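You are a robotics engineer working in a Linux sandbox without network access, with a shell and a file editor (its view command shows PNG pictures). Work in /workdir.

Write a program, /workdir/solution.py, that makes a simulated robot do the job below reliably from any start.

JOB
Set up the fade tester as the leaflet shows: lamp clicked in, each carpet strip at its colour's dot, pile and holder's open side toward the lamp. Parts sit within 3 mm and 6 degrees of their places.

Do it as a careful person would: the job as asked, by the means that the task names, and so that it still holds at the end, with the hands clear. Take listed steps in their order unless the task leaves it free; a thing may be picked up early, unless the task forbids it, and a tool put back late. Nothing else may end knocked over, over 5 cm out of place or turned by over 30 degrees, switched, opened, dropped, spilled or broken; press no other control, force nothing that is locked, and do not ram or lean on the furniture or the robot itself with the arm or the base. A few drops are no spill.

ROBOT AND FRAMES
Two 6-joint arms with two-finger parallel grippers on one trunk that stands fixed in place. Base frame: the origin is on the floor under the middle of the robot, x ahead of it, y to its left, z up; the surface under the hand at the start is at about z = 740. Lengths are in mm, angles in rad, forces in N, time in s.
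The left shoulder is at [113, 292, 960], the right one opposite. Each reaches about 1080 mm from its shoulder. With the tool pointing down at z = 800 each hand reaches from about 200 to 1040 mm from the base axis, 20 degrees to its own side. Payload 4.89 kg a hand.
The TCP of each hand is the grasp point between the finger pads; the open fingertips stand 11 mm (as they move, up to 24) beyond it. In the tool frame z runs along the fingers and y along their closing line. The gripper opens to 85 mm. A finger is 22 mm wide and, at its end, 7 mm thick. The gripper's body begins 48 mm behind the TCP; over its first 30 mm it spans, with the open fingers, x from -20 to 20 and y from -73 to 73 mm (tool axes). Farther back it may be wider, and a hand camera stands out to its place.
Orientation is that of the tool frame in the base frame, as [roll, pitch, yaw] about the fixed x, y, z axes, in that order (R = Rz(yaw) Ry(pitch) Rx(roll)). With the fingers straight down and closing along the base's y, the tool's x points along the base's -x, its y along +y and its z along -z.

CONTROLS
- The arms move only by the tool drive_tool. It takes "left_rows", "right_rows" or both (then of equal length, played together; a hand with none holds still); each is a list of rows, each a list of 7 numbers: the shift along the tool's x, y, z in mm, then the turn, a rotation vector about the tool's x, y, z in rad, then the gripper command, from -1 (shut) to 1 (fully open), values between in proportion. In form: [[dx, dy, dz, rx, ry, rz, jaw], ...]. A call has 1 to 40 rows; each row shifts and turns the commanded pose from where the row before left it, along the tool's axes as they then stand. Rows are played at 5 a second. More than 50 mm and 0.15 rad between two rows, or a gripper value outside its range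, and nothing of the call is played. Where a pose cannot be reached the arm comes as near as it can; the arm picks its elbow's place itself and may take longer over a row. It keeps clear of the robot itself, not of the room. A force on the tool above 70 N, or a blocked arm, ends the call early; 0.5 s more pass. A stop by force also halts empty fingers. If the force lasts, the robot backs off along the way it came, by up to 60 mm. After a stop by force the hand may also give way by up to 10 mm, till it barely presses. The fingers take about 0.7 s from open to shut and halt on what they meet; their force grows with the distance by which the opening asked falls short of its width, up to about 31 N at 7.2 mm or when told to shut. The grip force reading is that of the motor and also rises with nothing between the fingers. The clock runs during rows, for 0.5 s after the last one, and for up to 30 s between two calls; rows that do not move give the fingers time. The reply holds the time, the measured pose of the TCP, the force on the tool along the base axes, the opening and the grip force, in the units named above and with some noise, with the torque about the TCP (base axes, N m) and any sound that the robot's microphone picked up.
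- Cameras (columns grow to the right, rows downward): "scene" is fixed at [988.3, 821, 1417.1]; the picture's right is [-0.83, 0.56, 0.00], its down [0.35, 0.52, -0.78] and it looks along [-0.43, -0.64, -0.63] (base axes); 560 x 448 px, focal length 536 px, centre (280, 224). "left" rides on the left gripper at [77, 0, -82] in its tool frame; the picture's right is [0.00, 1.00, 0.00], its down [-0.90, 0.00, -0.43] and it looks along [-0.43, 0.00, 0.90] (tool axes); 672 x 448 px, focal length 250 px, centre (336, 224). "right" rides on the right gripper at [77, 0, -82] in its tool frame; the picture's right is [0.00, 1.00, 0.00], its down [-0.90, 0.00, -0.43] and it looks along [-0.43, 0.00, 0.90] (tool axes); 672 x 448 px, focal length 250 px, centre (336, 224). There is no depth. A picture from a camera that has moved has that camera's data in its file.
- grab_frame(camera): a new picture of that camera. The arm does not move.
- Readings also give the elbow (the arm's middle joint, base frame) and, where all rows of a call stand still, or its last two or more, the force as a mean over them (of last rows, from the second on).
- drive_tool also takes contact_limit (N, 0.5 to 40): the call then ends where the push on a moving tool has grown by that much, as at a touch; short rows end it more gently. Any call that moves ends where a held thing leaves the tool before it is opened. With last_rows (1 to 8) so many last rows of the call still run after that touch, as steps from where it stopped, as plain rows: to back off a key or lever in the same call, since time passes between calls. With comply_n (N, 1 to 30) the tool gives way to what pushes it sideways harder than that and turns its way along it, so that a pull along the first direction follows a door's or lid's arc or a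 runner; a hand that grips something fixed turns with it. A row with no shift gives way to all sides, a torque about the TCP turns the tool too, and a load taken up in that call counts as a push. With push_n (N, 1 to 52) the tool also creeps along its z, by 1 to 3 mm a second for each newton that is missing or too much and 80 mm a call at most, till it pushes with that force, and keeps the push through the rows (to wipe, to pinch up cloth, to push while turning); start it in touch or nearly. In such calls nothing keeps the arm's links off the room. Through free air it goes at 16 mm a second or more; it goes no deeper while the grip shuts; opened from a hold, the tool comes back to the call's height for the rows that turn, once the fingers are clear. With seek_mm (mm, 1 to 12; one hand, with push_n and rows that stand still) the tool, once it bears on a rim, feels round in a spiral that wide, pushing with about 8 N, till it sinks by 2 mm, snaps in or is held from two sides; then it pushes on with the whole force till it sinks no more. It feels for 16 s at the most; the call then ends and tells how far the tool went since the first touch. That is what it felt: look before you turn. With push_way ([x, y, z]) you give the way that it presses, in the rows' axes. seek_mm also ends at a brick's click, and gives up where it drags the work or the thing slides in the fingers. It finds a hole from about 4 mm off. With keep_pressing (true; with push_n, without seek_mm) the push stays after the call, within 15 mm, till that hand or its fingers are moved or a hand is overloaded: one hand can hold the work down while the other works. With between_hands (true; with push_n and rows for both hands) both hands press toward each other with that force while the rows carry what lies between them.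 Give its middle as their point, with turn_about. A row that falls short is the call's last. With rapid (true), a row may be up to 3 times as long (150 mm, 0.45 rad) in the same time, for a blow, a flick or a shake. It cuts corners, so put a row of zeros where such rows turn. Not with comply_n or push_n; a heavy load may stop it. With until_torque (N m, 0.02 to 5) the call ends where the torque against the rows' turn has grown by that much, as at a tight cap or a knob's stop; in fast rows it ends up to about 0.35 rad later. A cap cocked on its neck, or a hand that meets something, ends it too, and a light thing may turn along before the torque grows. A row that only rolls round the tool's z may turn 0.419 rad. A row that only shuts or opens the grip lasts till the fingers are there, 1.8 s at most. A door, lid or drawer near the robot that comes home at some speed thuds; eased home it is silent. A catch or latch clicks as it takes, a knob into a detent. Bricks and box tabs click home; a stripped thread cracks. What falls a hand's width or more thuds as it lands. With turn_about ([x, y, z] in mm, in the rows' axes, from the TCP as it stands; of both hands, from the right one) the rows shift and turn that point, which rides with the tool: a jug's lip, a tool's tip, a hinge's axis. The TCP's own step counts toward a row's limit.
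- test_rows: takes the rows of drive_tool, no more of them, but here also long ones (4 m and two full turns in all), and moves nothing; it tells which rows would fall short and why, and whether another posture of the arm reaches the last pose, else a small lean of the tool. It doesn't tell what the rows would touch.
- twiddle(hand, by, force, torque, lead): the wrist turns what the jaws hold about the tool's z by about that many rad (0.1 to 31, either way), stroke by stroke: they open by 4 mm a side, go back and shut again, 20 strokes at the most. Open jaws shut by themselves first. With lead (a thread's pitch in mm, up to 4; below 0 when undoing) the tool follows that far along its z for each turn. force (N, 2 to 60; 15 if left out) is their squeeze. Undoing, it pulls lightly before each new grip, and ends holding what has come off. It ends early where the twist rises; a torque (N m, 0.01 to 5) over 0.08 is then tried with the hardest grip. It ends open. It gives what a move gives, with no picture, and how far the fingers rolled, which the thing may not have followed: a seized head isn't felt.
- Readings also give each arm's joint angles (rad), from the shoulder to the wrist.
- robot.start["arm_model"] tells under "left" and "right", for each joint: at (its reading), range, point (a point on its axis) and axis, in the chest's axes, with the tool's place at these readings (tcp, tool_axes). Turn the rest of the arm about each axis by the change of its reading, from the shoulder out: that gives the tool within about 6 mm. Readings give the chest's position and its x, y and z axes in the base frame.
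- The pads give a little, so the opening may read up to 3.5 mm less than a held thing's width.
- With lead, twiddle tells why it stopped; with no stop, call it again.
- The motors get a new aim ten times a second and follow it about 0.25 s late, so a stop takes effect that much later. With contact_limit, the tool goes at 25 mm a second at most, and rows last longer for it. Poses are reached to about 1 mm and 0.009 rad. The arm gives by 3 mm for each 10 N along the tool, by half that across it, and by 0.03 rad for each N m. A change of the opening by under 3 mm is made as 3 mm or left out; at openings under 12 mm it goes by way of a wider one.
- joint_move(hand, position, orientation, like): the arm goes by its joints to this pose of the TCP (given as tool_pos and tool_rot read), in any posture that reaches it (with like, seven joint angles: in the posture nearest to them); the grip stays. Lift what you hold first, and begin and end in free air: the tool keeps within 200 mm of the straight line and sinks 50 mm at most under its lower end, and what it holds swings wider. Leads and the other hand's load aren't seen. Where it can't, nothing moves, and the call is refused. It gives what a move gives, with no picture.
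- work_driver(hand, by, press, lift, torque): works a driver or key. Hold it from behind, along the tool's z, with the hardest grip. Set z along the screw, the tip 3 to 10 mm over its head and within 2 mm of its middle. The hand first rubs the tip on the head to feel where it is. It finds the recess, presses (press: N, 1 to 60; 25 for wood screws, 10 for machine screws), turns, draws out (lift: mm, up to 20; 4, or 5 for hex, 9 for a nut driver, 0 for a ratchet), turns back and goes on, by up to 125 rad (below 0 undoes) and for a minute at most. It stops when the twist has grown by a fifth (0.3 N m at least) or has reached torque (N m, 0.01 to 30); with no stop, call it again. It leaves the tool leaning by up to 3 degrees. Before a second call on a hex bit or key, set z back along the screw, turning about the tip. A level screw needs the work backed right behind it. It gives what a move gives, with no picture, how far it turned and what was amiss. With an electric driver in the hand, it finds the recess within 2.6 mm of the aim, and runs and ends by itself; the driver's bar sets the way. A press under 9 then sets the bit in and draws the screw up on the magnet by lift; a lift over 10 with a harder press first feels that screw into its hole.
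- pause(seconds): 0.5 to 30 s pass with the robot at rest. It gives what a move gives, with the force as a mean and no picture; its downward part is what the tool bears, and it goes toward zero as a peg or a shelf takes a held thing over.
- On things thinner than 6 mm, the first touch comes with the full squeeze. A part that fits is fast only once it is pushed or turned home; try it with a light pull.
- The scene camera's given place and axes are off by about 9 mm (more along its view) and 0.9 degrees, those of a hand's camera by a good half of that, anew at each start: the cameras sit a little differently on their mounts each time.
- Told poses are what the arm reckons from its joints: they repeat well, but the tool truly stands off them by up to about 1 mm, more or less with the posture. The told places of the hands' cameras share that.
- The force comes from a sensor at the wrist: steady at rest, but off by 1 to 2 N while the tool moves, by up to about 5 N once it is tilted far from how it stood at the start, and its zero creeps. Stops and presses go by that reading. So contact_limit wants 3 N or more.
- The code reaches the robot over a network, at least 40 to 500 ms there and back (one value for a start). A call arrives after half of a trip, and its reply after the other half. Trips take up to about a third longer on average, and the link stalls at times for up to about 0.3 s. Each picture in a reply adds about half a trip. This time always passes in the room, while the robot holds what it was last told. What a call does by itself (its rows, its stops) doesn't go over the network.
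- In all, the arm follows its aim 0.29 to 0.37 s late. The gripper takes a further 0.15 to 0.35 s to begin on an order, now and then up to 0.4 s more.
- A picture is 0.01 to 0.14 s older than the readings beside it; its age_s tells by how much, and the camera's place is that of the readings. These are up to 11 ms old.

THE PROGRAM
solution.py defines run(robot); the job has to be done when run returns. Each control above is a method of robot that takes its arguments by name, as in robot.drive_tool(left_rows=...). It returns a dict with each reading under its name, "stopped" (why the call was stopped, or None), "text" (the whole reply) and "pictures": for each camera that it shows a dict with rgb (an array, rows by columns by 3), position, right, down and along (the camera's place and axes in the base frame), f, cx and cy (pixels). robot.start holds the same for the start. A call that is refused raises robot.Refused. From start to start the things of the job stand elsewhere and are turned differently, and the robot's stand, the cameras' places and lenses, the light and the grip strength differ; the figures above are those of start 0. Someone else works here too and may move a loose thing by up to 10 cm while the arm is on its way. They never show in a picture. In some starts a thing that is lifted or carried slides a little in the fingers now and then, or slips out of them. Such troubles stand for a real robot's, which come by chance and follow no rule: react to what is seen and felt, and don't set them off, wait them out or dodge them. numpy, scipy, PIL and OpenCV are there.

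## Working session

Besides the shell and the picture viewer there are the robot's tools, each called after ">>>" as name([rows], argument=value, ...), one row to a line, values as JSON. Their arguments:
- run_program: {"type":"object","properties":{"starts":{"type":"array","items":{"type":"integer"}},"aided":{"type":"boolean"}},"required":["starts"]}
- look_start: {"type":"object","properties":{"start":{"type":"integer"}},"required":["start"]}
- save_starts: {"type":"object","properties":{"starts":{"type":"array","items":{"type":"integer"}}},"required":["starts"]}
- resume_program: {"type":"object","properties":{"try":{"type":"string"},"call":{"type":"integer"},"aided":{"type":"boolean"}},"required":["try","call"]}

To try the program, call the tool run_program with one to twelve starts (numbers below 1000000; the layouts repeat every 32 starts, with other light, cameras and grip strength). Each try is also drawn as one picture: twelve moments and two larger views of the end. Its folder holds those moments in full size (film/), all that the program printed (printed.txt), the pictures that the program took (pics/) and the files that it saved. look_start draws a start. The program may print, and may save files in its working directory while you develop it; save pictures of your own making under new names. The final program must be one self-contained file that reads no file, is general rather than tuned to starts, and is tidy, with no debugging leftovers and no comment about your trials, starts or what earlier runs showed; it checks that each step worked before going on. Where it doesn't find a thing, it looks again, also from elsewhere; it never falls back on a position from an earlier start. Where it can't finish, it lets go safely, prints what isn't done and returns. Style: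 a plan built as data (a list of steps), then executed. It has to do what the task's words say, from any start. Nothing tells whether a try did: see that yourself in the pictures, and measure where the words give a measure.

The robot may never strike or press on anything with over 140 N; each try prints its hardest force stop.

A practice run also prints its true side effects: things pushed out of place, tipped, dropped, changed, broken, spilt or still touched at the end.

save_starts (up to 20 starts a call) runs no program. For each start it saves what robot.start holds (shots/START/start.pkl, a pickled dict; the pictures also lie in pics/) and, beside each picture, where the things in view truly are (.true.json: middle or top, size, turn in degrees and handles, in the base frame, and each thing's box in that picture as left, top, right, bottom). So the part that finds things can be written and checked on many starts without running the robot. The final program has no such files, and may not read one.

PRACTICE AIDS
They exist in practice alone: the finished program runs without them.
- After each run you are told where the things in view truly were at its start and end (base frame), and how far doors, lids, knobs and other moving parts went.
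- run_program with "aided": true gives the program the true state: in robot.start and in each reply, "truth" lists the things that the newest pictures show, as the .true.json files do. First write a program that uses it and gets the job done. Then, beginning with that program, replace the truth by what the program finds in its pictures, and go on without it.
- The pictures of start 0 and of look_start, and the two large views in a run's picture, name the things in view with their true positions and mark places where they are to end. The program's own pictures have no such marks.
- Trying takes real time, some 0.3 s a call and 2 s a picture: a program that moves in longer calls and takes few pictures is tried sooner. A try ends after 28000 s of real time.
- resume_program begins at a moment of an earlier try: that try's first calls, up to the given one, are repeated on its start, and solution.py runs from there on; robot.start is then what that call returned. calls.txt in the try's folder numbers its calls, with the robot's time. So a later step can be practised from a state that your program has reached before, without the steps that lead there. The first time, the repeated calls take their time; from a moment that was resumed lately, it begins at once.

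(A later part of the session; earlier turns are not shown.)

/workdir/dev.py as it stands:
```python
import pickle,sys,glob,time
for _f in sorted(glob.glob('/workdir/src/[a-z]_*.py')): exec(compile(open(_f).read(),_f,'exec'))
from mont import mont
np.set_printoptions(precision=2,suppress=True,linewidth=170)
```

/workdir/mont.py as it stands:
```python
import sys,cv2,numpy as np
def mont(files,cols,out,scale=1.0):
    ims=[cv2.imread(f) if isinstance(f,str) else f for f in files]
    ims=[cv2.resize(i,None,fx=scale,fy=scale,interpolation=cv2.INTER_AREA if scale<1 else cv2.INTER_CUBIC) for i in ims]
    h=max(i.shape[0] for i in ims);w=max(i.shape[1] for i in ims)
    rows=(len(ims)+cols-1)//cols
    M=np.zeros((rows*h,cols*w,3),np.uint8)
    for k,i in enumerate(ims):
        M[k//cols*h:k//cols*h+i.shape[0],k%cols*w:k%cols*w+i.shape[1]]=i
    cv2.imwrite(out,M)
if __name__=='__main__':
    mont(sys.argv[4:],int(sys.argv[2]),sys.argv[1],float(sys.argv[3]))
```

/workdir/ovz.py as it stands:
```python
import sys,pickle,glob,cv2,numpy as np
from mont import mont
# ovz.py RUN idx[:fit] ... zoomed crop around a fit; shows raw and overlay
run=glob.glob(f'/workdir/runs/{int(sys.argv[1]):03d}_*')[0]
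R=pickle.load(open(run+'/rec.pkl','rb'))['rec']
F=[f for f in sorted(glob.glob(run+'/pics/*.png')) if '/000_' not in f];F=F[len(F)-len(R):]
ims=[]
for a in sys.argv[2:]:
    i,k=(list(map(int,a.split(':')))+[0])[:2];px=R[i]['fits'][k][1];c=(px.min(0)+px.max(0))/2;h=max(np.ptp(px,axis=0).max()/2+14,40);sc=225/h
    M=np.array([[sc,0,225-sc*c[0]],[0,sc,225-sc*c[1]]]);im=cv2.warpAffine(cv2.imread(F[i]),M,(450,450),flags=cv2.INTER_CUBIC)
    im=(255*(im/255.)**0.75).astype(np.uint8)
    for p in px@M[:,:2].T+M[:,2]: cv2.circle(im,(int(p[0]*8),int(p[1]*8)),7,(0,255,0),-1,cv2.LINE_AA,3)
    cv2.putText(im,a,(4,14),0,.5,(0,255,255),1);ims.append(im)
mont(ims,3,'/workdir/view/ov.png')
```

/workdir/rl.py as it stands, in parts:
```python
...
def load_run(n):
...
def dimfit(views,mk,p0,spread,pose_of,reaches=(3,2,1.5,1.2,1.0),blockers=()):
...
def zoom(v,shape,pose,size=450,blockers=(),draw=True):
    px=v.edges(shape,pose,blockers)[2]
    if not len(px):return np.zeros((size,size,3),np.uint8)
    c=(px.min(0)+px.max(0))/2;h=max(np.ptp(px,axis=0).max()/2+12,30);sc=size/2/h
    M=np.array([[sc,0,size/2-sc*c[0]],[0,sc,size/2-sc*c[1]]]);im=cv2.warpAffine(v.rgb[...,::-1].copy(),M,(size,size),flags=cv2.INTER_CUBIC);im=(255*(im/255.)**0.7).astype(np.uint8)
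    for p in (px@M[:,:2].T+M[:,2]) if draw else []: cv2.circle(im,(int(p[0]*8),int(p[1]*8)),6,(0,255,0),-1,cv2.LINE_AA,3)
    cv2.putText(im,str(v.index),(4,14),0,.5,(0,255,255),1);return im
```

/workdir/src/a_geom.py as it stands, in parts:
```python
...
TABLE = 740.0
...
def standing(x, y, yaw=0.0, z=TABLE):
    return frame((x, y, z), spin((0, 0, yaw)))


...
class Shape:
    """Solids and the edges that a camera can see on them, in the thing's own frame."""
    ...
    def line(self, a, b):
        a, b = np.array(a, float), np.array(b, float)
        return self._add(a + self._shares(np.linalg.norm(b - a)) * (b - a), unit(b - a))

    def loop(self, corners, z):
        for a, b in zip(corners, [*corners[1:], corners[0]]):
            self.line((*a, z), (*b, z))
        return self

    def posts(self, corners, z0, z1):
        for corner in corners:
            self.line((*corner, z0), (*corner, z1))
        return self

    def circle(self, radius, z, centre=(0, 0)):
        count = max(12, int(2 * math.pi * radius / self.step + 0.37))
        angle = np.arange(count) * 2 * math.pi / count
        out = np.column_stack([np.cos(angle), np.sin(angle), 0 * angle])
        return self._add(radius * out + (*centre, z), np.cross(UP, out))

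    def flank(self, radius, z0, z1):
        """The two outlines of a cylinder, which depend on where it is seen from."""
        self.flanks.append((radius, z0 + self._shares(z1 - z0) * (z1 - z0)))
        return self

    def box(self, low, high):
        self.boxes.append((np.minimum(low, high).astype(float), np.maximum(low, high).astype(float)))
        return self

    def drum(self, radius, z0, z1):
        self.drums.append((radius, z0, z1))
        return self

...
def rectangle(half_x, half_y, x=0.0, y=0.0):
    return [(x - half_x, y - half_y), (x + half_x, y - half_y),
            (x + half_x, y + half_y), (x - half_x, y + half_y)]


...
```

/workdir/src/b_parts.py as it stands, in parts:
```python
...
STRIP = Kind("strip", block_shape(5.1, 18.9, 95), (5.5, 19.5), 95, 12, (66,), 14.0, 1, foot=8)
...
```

View /workdir/view/ov.png

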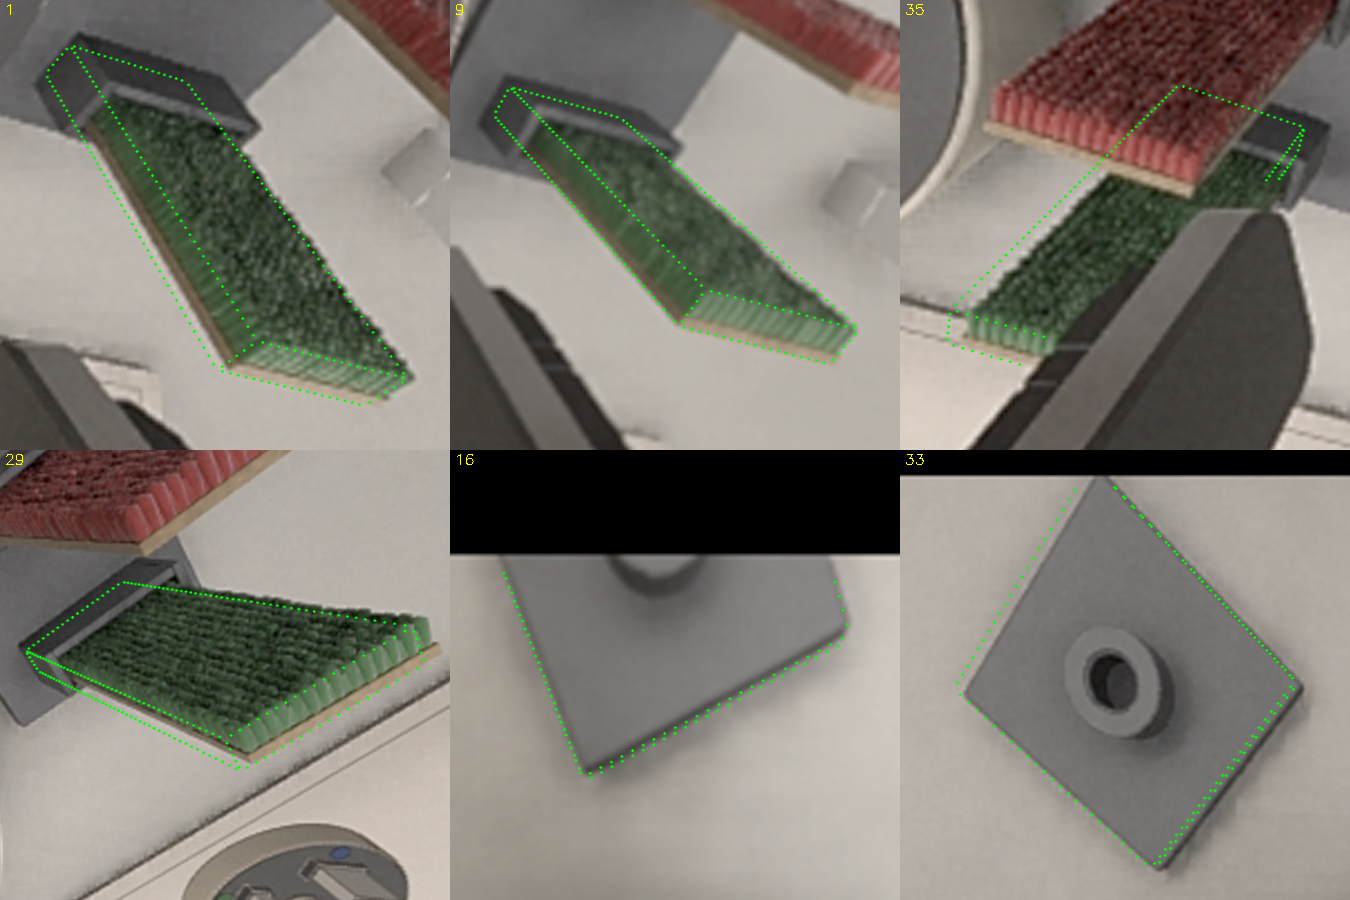

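```bash
cd /workdir && cat > t11.py <<'E'
from rl import *
D,R,view=load_run(9)
py=lambda p:standing(p['x'],p['y'],p['yaw'],TABLE+p.get('z',0))
def st(p):
    b=[(p['xb'],-p['wb']),(p['xb'],p['wb']),(p['xm'],p['wb']),(p['xm'],-p['wb'])];f=[(p['xf'],p['wp']),(p['xf'],-p['wp'])]
    s=Shape(2).loop(b,p['h']).posts(b,22,p['h']).posts(f,22,p['hp']).line((*f[0],p['hp']),(*f[1],p['hp']))
    for c in f:s.line((*c,p['hp']),(p['xm'],c[1],p['hp']))
    return s.box((p['xm'],-p['wb'],0),(p['xb'],p['wb'],p['h'])).box((p['xf'],-p['wp'],0),(p['xm'],p['wp'],p['hp']))
L=[view(i) for i in (0,1,2,3,4,5,28,29,30,31,32,33,34,35)]
S=[(762,171),(725,216),(687,260),(650,304)];P=[standing(x+1,y+1.5,np.radians(-50),748) for x,y in S]
for k,(x,y) in enumerate(S):
    print(dimfit(L,st,dict(x=x+1,y=y+1.5,yaw=np.radians(-50),z=8,xb=5.5,xm=2.5,xf=-5.5,wb=19.5,wp=19,h=95,hp=94.5),dict(yaw=.1,z=1e-3,xb=1e-3,x=2,y=2),py,blockers=[(STRIP.shape,q) for j,q in enumerate(P) if j!=k]))
def fr(p):
    o=rectangle(p['a'],p['b']);i=rectangle(p['ai'],p['bi'])
    return Shape(2).loop(o,p['h']).loop(i,p['h']).loop(o,0).posts(o,0,p['h']).box((-p['a'],-p['b'],0),(p['a'],p['b'],p['h']))
for k,(x,y) in enumerate(S):
    r=dimfit(L,fr,dict(x=x+1,y=y+1.5,yaw=np.radians(-50),z=8,a=9.5,b=23.5,ai=6.5,bi=20.5,h=20),dict(yaw=.1,h=4,x=2,y=2),py,reaches=(5,4,3,2,1.5,1.2),blockers=[(STRIP.shape,q) for j,q in enumerate(P)]);print(r)
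ims=[zoom(L[7],fr(r),py(r)),zoom(L[8],fr(r),py(r))]
def pl(p):
    o=rectangle(p['a'],p['b']);return Shape(4).loop(o,p['h']).loop(o,0).box((-p['a'],-p['b'],0),(p['a'],p['b'],p['h']))
r=dimfit(L,pl,dict(x=707,y=239,yaw=np.radians(-50),a=116,b=32,h=8),dict(yaw=.1,a=5,b=4,x=2,y=2),py,reaches=(6,5,4,3,2,1.5,1.2),blockers=[(STRIP.shape,q) for j,q in enumerate(P)]);print(r)
ims+=[zoom(L[5],pl(r),py(r))]
def sd(p):
    return pl(p).circle(p['r'],p['hc']).circle(p['ri'],p['hc']).circle(p['r'],p['h']).flank(p['r'],p['h'],p['hc']).drum(p['r'],0,p['hc'])
r=dimfit([view(i) for i in (29,30,32,33,35)],sd,dict(x=477,y=9,yaw=np.radians(-134),a=30,b=30,h=5,r=10,ri=5.2,hc=18),dict(yaw=.1,hc=4,h=2,x=2,y=2),py,reaches=(6,5,4,3,2,1.5,1.2));print(r)
ims+=[zoom(view(33),sd(r),py(r))]
for i in (3,13):
    v=view(i);im=cv2.resize(v.rgb[...,::-1],(675,450))[:,:450];ims.append(im)
mont(ims,3,'view/ov.png')
E
python3 t11.py
```

```text
{'x': 762.688, 'y': 172.632, 'yaw': -0.867, 'z': 8.0, 'xb': 5.5, 'xm': 2.879, 'xf': -4.484, 'wb': 19.437, 'wp': 18.283, 'h': 95.17, 'hp': 94.491}Traceback (most recent call last):
  File "/workdir/t11.py", line 12, in <module>
    print(dimfit(L,st,dict(x=x+1,y=y+1.5,yaw=np.radians(-50),z=8,xb=5.5,xm=2.5,xf=-5.5,wb=19.5,wp=19,h=95,hp=94.5),dict(yaw=.1,z=1e-3,xb=1e-3,x=2,y=2),py,blockers=[(STRIP.shape,q) for j,q in enumerate(P) if j!=k]))
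          ~~~~~~^^^^^^^^^^^^^^^^^^^^^^^^^^^^^^^^^^^^^^^^^^^^^^^^^^^^^^^^^^^^^^^^^^^^^^^^^^^^^^^^^^^^^^^^^^^^^^^^^^^^^^^^^^^^^^^^^^^^^^^^^^^^^^^^^^^^^^^^^^^^^^^^^^^^^^^^^^^^^^^^^^^^^^^^^^^^^^^^^^^^^^^^^^^^^^^^^^^^^
  File "/workdir/rl.py", line 24, in dimfit
    J.append(np.array([1e4*((v.project(s.edges(carry(inverse(q),v.camera[:3,3]))[0][keep],q)-px)*n).sum(1) for s,q in alts]).T);m.append(way);w.append(tr)
                                       ~~~~~~~~~~~~~~~~~~~~~~~~~~~~~~~~~~~~~~~~~~~~^^^^^^
IndexError: boolean index did not match indexed array along axis 0; size of axis is 288 but size of corresponding boolean axis is 284
```

View /workdir/view/ov.png

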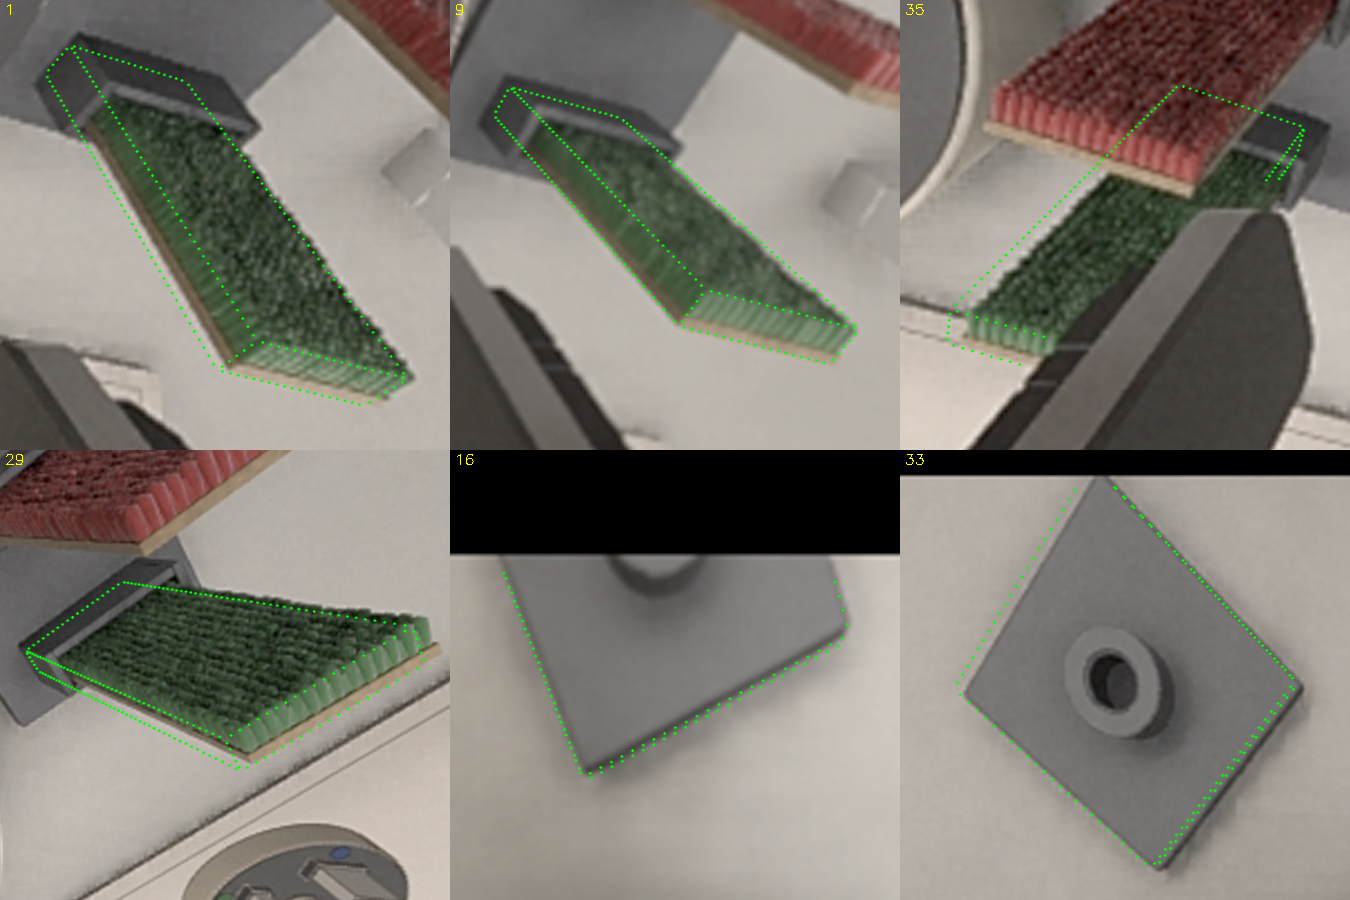

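```bash
cd /workdir && sed -i 's/1e-4\*s/1e-7*s/g; s/1e4\*((/1e7*((/' rl.py && python3 t11.py
```

```text
{'x': 762.688, 'y': 172.631, 'yaw': -0.867, 'z': 8.0, 'xb': 5.5, 'xm': 2.879, 'xf': -4.488, 'wb': 19.437, 'wp': 18.284, 'h': 95.17, 'hp': 94.496}
{'x': 725.341, 'y': 216.853, 'yaw': -0.861, 'z': 8.0, 'xb': 5.5, 'xm': 2.621, 'xf': -4.303, 'wb': 19.587, 'wp': 18.233, 'h': 95.167, 'hp': 94.042}
{'x': 688.031, 'y': 261.044, 'yaw': -0.863, 'z': 8.0, 'xb': 5.5, 'xm': 2.576, 'xf': -4.59, 'wb': 19.354, 'wp': 18.915, 'h': 94.863, 'hp': 93.798}
{'x': 650.102, 'y': 305.274, 'yaw': -0.863, 'z': 8.0, 'xb': 5.5, 'xm': 2.544, 'xf': -4.417, 'wb': 19.45, 'wp': 18.274, 'h': 94.611, 'hp': 94.278}
{'x': 762.882, 'y': 172.459, 'yaw': -0.867, 'z': 8.442, 'a': 9.39, 'b': 23.487, 'ai': 6.72, 'bi': 20.785, 'h': 21.153}
{'x': 725.476, 'y': 216.628, 'yaw': -0.864, 'z': 8.143, 'a': 9.386, 'b': 23.391, 'ai': 6.686, 'bi': 20.759, 'h': 21.3}
{'x': 687.89, 'y': 260.93, 'yaw': -0.864, 'z': 8.233, 'a': 9.511, 'b': 23.422, 'ai': 6.936, 'bi': 20.84, 'h': 21.171}
{'x': 650.292, 'y': 305.315, 'yaw': -0.865, 'z': 8.064, 'a': 9.543, 'b': 23.469, 'ai': 6.91, 'bi': 20.82, 'h': 21.227}
{'x': 706.575, 'y': 239.024, 'yaw': -0.868, 'a': 110.079, 'b': 37.222, 'h': 7.313}
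{'x': 476.115, 'y': 8.064, 'yaw': -2.333, 'a': 31.137, 'b': 30.748, 'h': 1.511, 'r': 10.654, 'ri': 5.653, 'hc': 16.136}
```

View /workdir/view/ov.png

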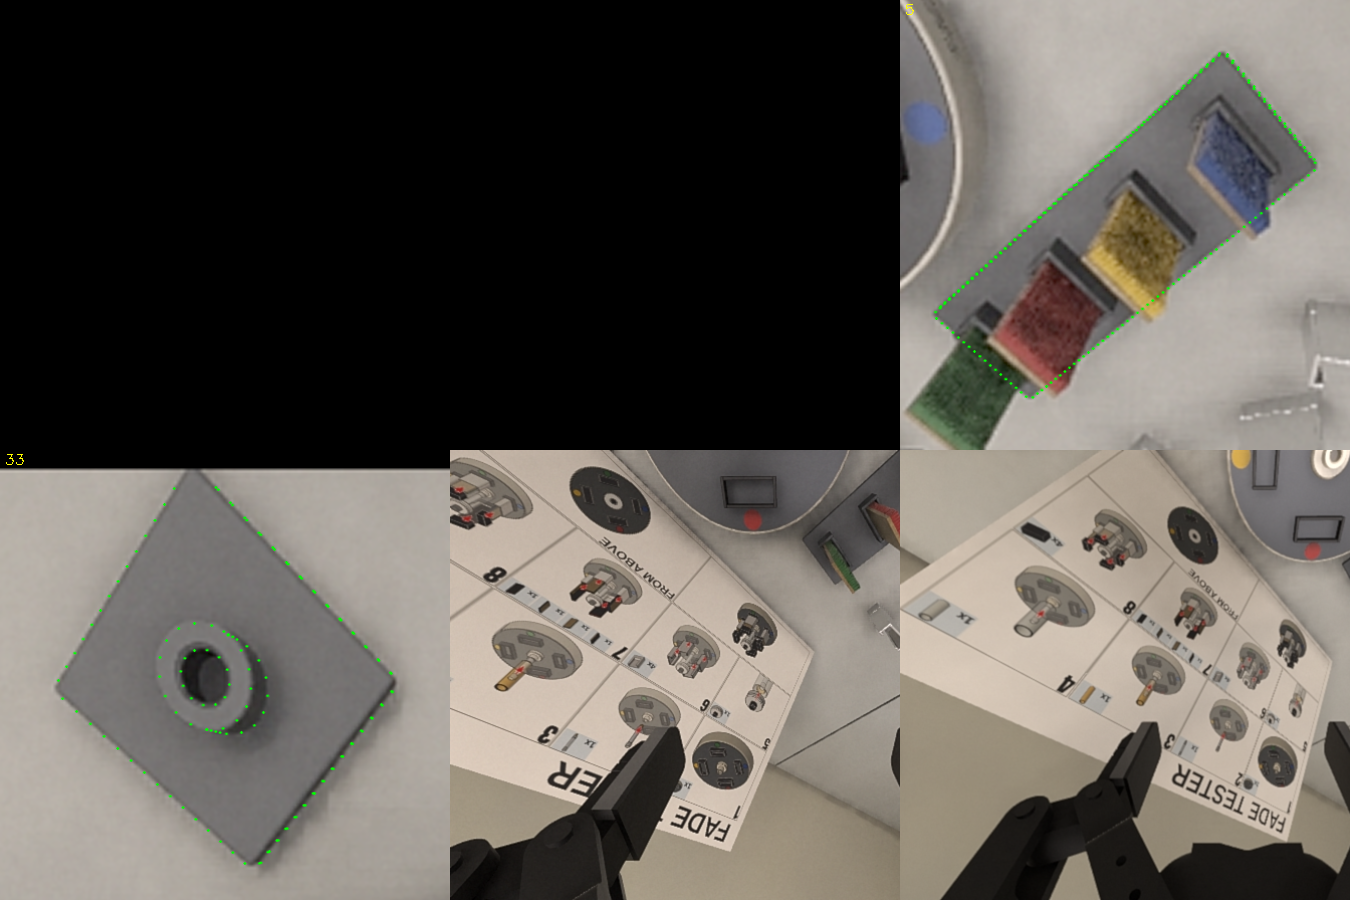

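```bash
cd /workdir && python3 - <<'E'
import pickle,numpy as np,cv2
L=pickle.load(open('layouts.pkl','rb'))
im=np.full((4*330,6*230,3),255,np.uint8)
for s,(t,th) in L.items():
    o=np.array([s%6*230+115,s//6*330+320]);P=lambda x,y:tuple((o+np.array([-y,-x+0])*0.2+(0,-40)).astype(int))
    cv2.circle(im,P(t[1],t[2]),20,(0,0,0),1);cv2.putText(im,str(s),(o[0]-100,o[1]-280),0,.6,(0,0,0),1)
    for y in(-420,420):cv2.circle(im,P(60,y),6,(200,0,0),-1)
    for q in th:
        n=q['name'];c=(128,128,128) if 'holder' in n else (0,0,0) if 'hood' in n else (0,180,0) if 'strip' in n else (0,140,255) if 'sleeve' in n else (255,0,255)
        cv2.circle(im,P(*q['centre'][:2]),4,c,-1)
    a=np.array([q['centre'][:2] for q in th]);print(s,np.round(t[1:]),a.min(0),a.max(0),len(a),end=' | ' if s%2==0 else '\n')
cv2.imwrite('view/ov.png',im)
E
```

```text
0 [632.  72.   0.] [ 346. -202.] [856. 457.] 16 | 1 [742. -35.   0.] [ 451. -384.] [1081.  284.] 16
2 [ 600. -202.   45.] [ 334. -395.] [993.  11.] 16 | 3 [700.  -5.   0.] [ 377. -312.] [955. 319.] 16
4 [672.  40.   0.] [ 390. -259.] [940. 338.] 16 | 5 [672.  30.   0.] [ 350. -223.] [1004.  363.] 16
6 [720.  75.   0.] [ 466. -227.] [979. 416.] 16 | 7 [ 600. -200.   45.] [ 358. -337.] [966.  -1.] 16
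8 [700.  78.   0.] [ 352. -206.] [1077.  402.] 16 | 9 [708.  10.   0.] [ 421. -207.] [956. 291.] 16
10 [670.  30.   0.] [ 333. -236.] [971. 381.] 16 | 11 [ 600. -188.   45.] [ 345. -334.] [939. -14.] 16
12 [695.   0.   0.] [ 369. -268.] [1040.  286.] 16 | 13 [712.   5.   0.] [ 421. -298.] [1017.  372.] 16
14 [742.  25.   0.] [ 398. -262.] [1048.  332.] 16 | 15 [672. 105.   0.] [ 307. -106.] [918. 383.] 16
16 [702.   2.   0.] [ 402. -204.] [1000.  314.] 16 | 17 [702.  70.   0.] [ 402. -252.] [969. 373.] 16
18 [672.  25.   0.] [ 387. -180.] [939. 372.] 16 | 19 [685.  60.   0.] [ 362. -178.] [954. 350.] 16
20 [ 595. -202.   45.] [ 288. -359.] [977.   3.] 16 | 21 [740. -32.   0.] [ 450. -193.] [996. 288.] 16
22 [670.  35.   0.] [ 326. -169.] [959. 372.] 16 | 23 [772.  72.   0.] [ 475. -160.] [994. 400.] 16
```

View /workdir/view/ov.png

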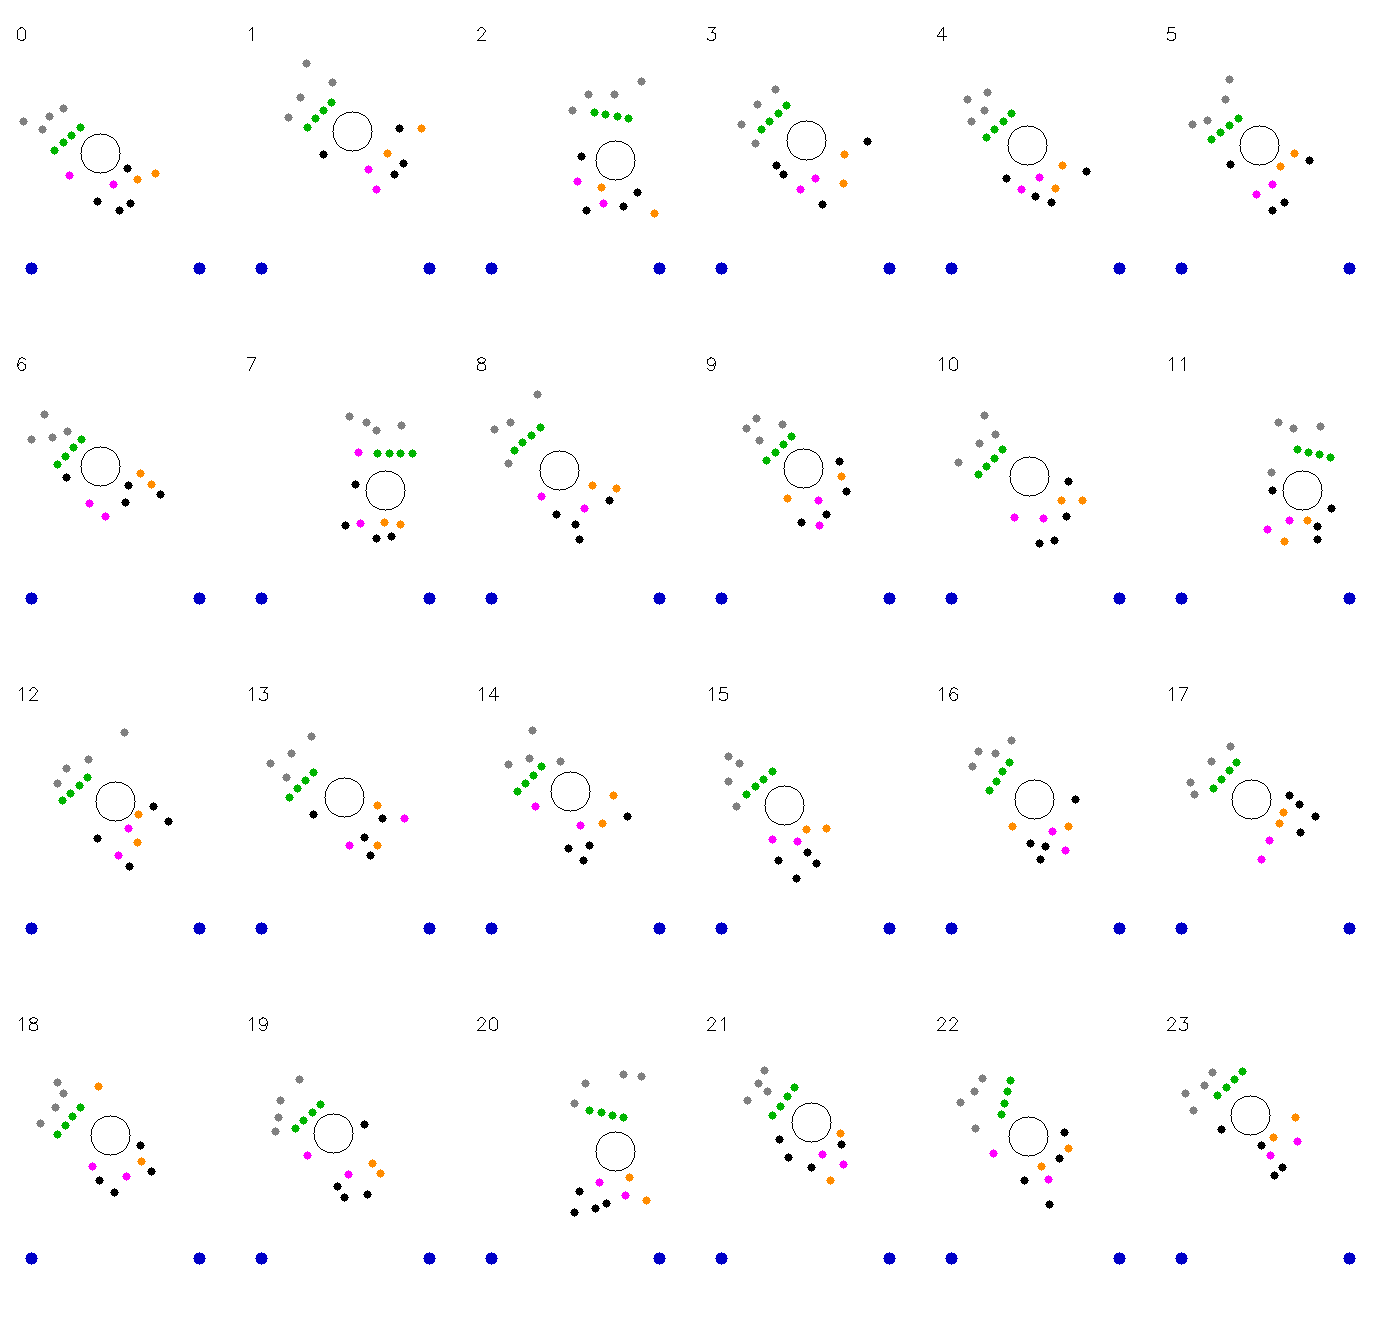

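```bash
cd /workdir
python3 ovz.py 9 29 32 31 33 26 27:1
```

```text
(no output)
```

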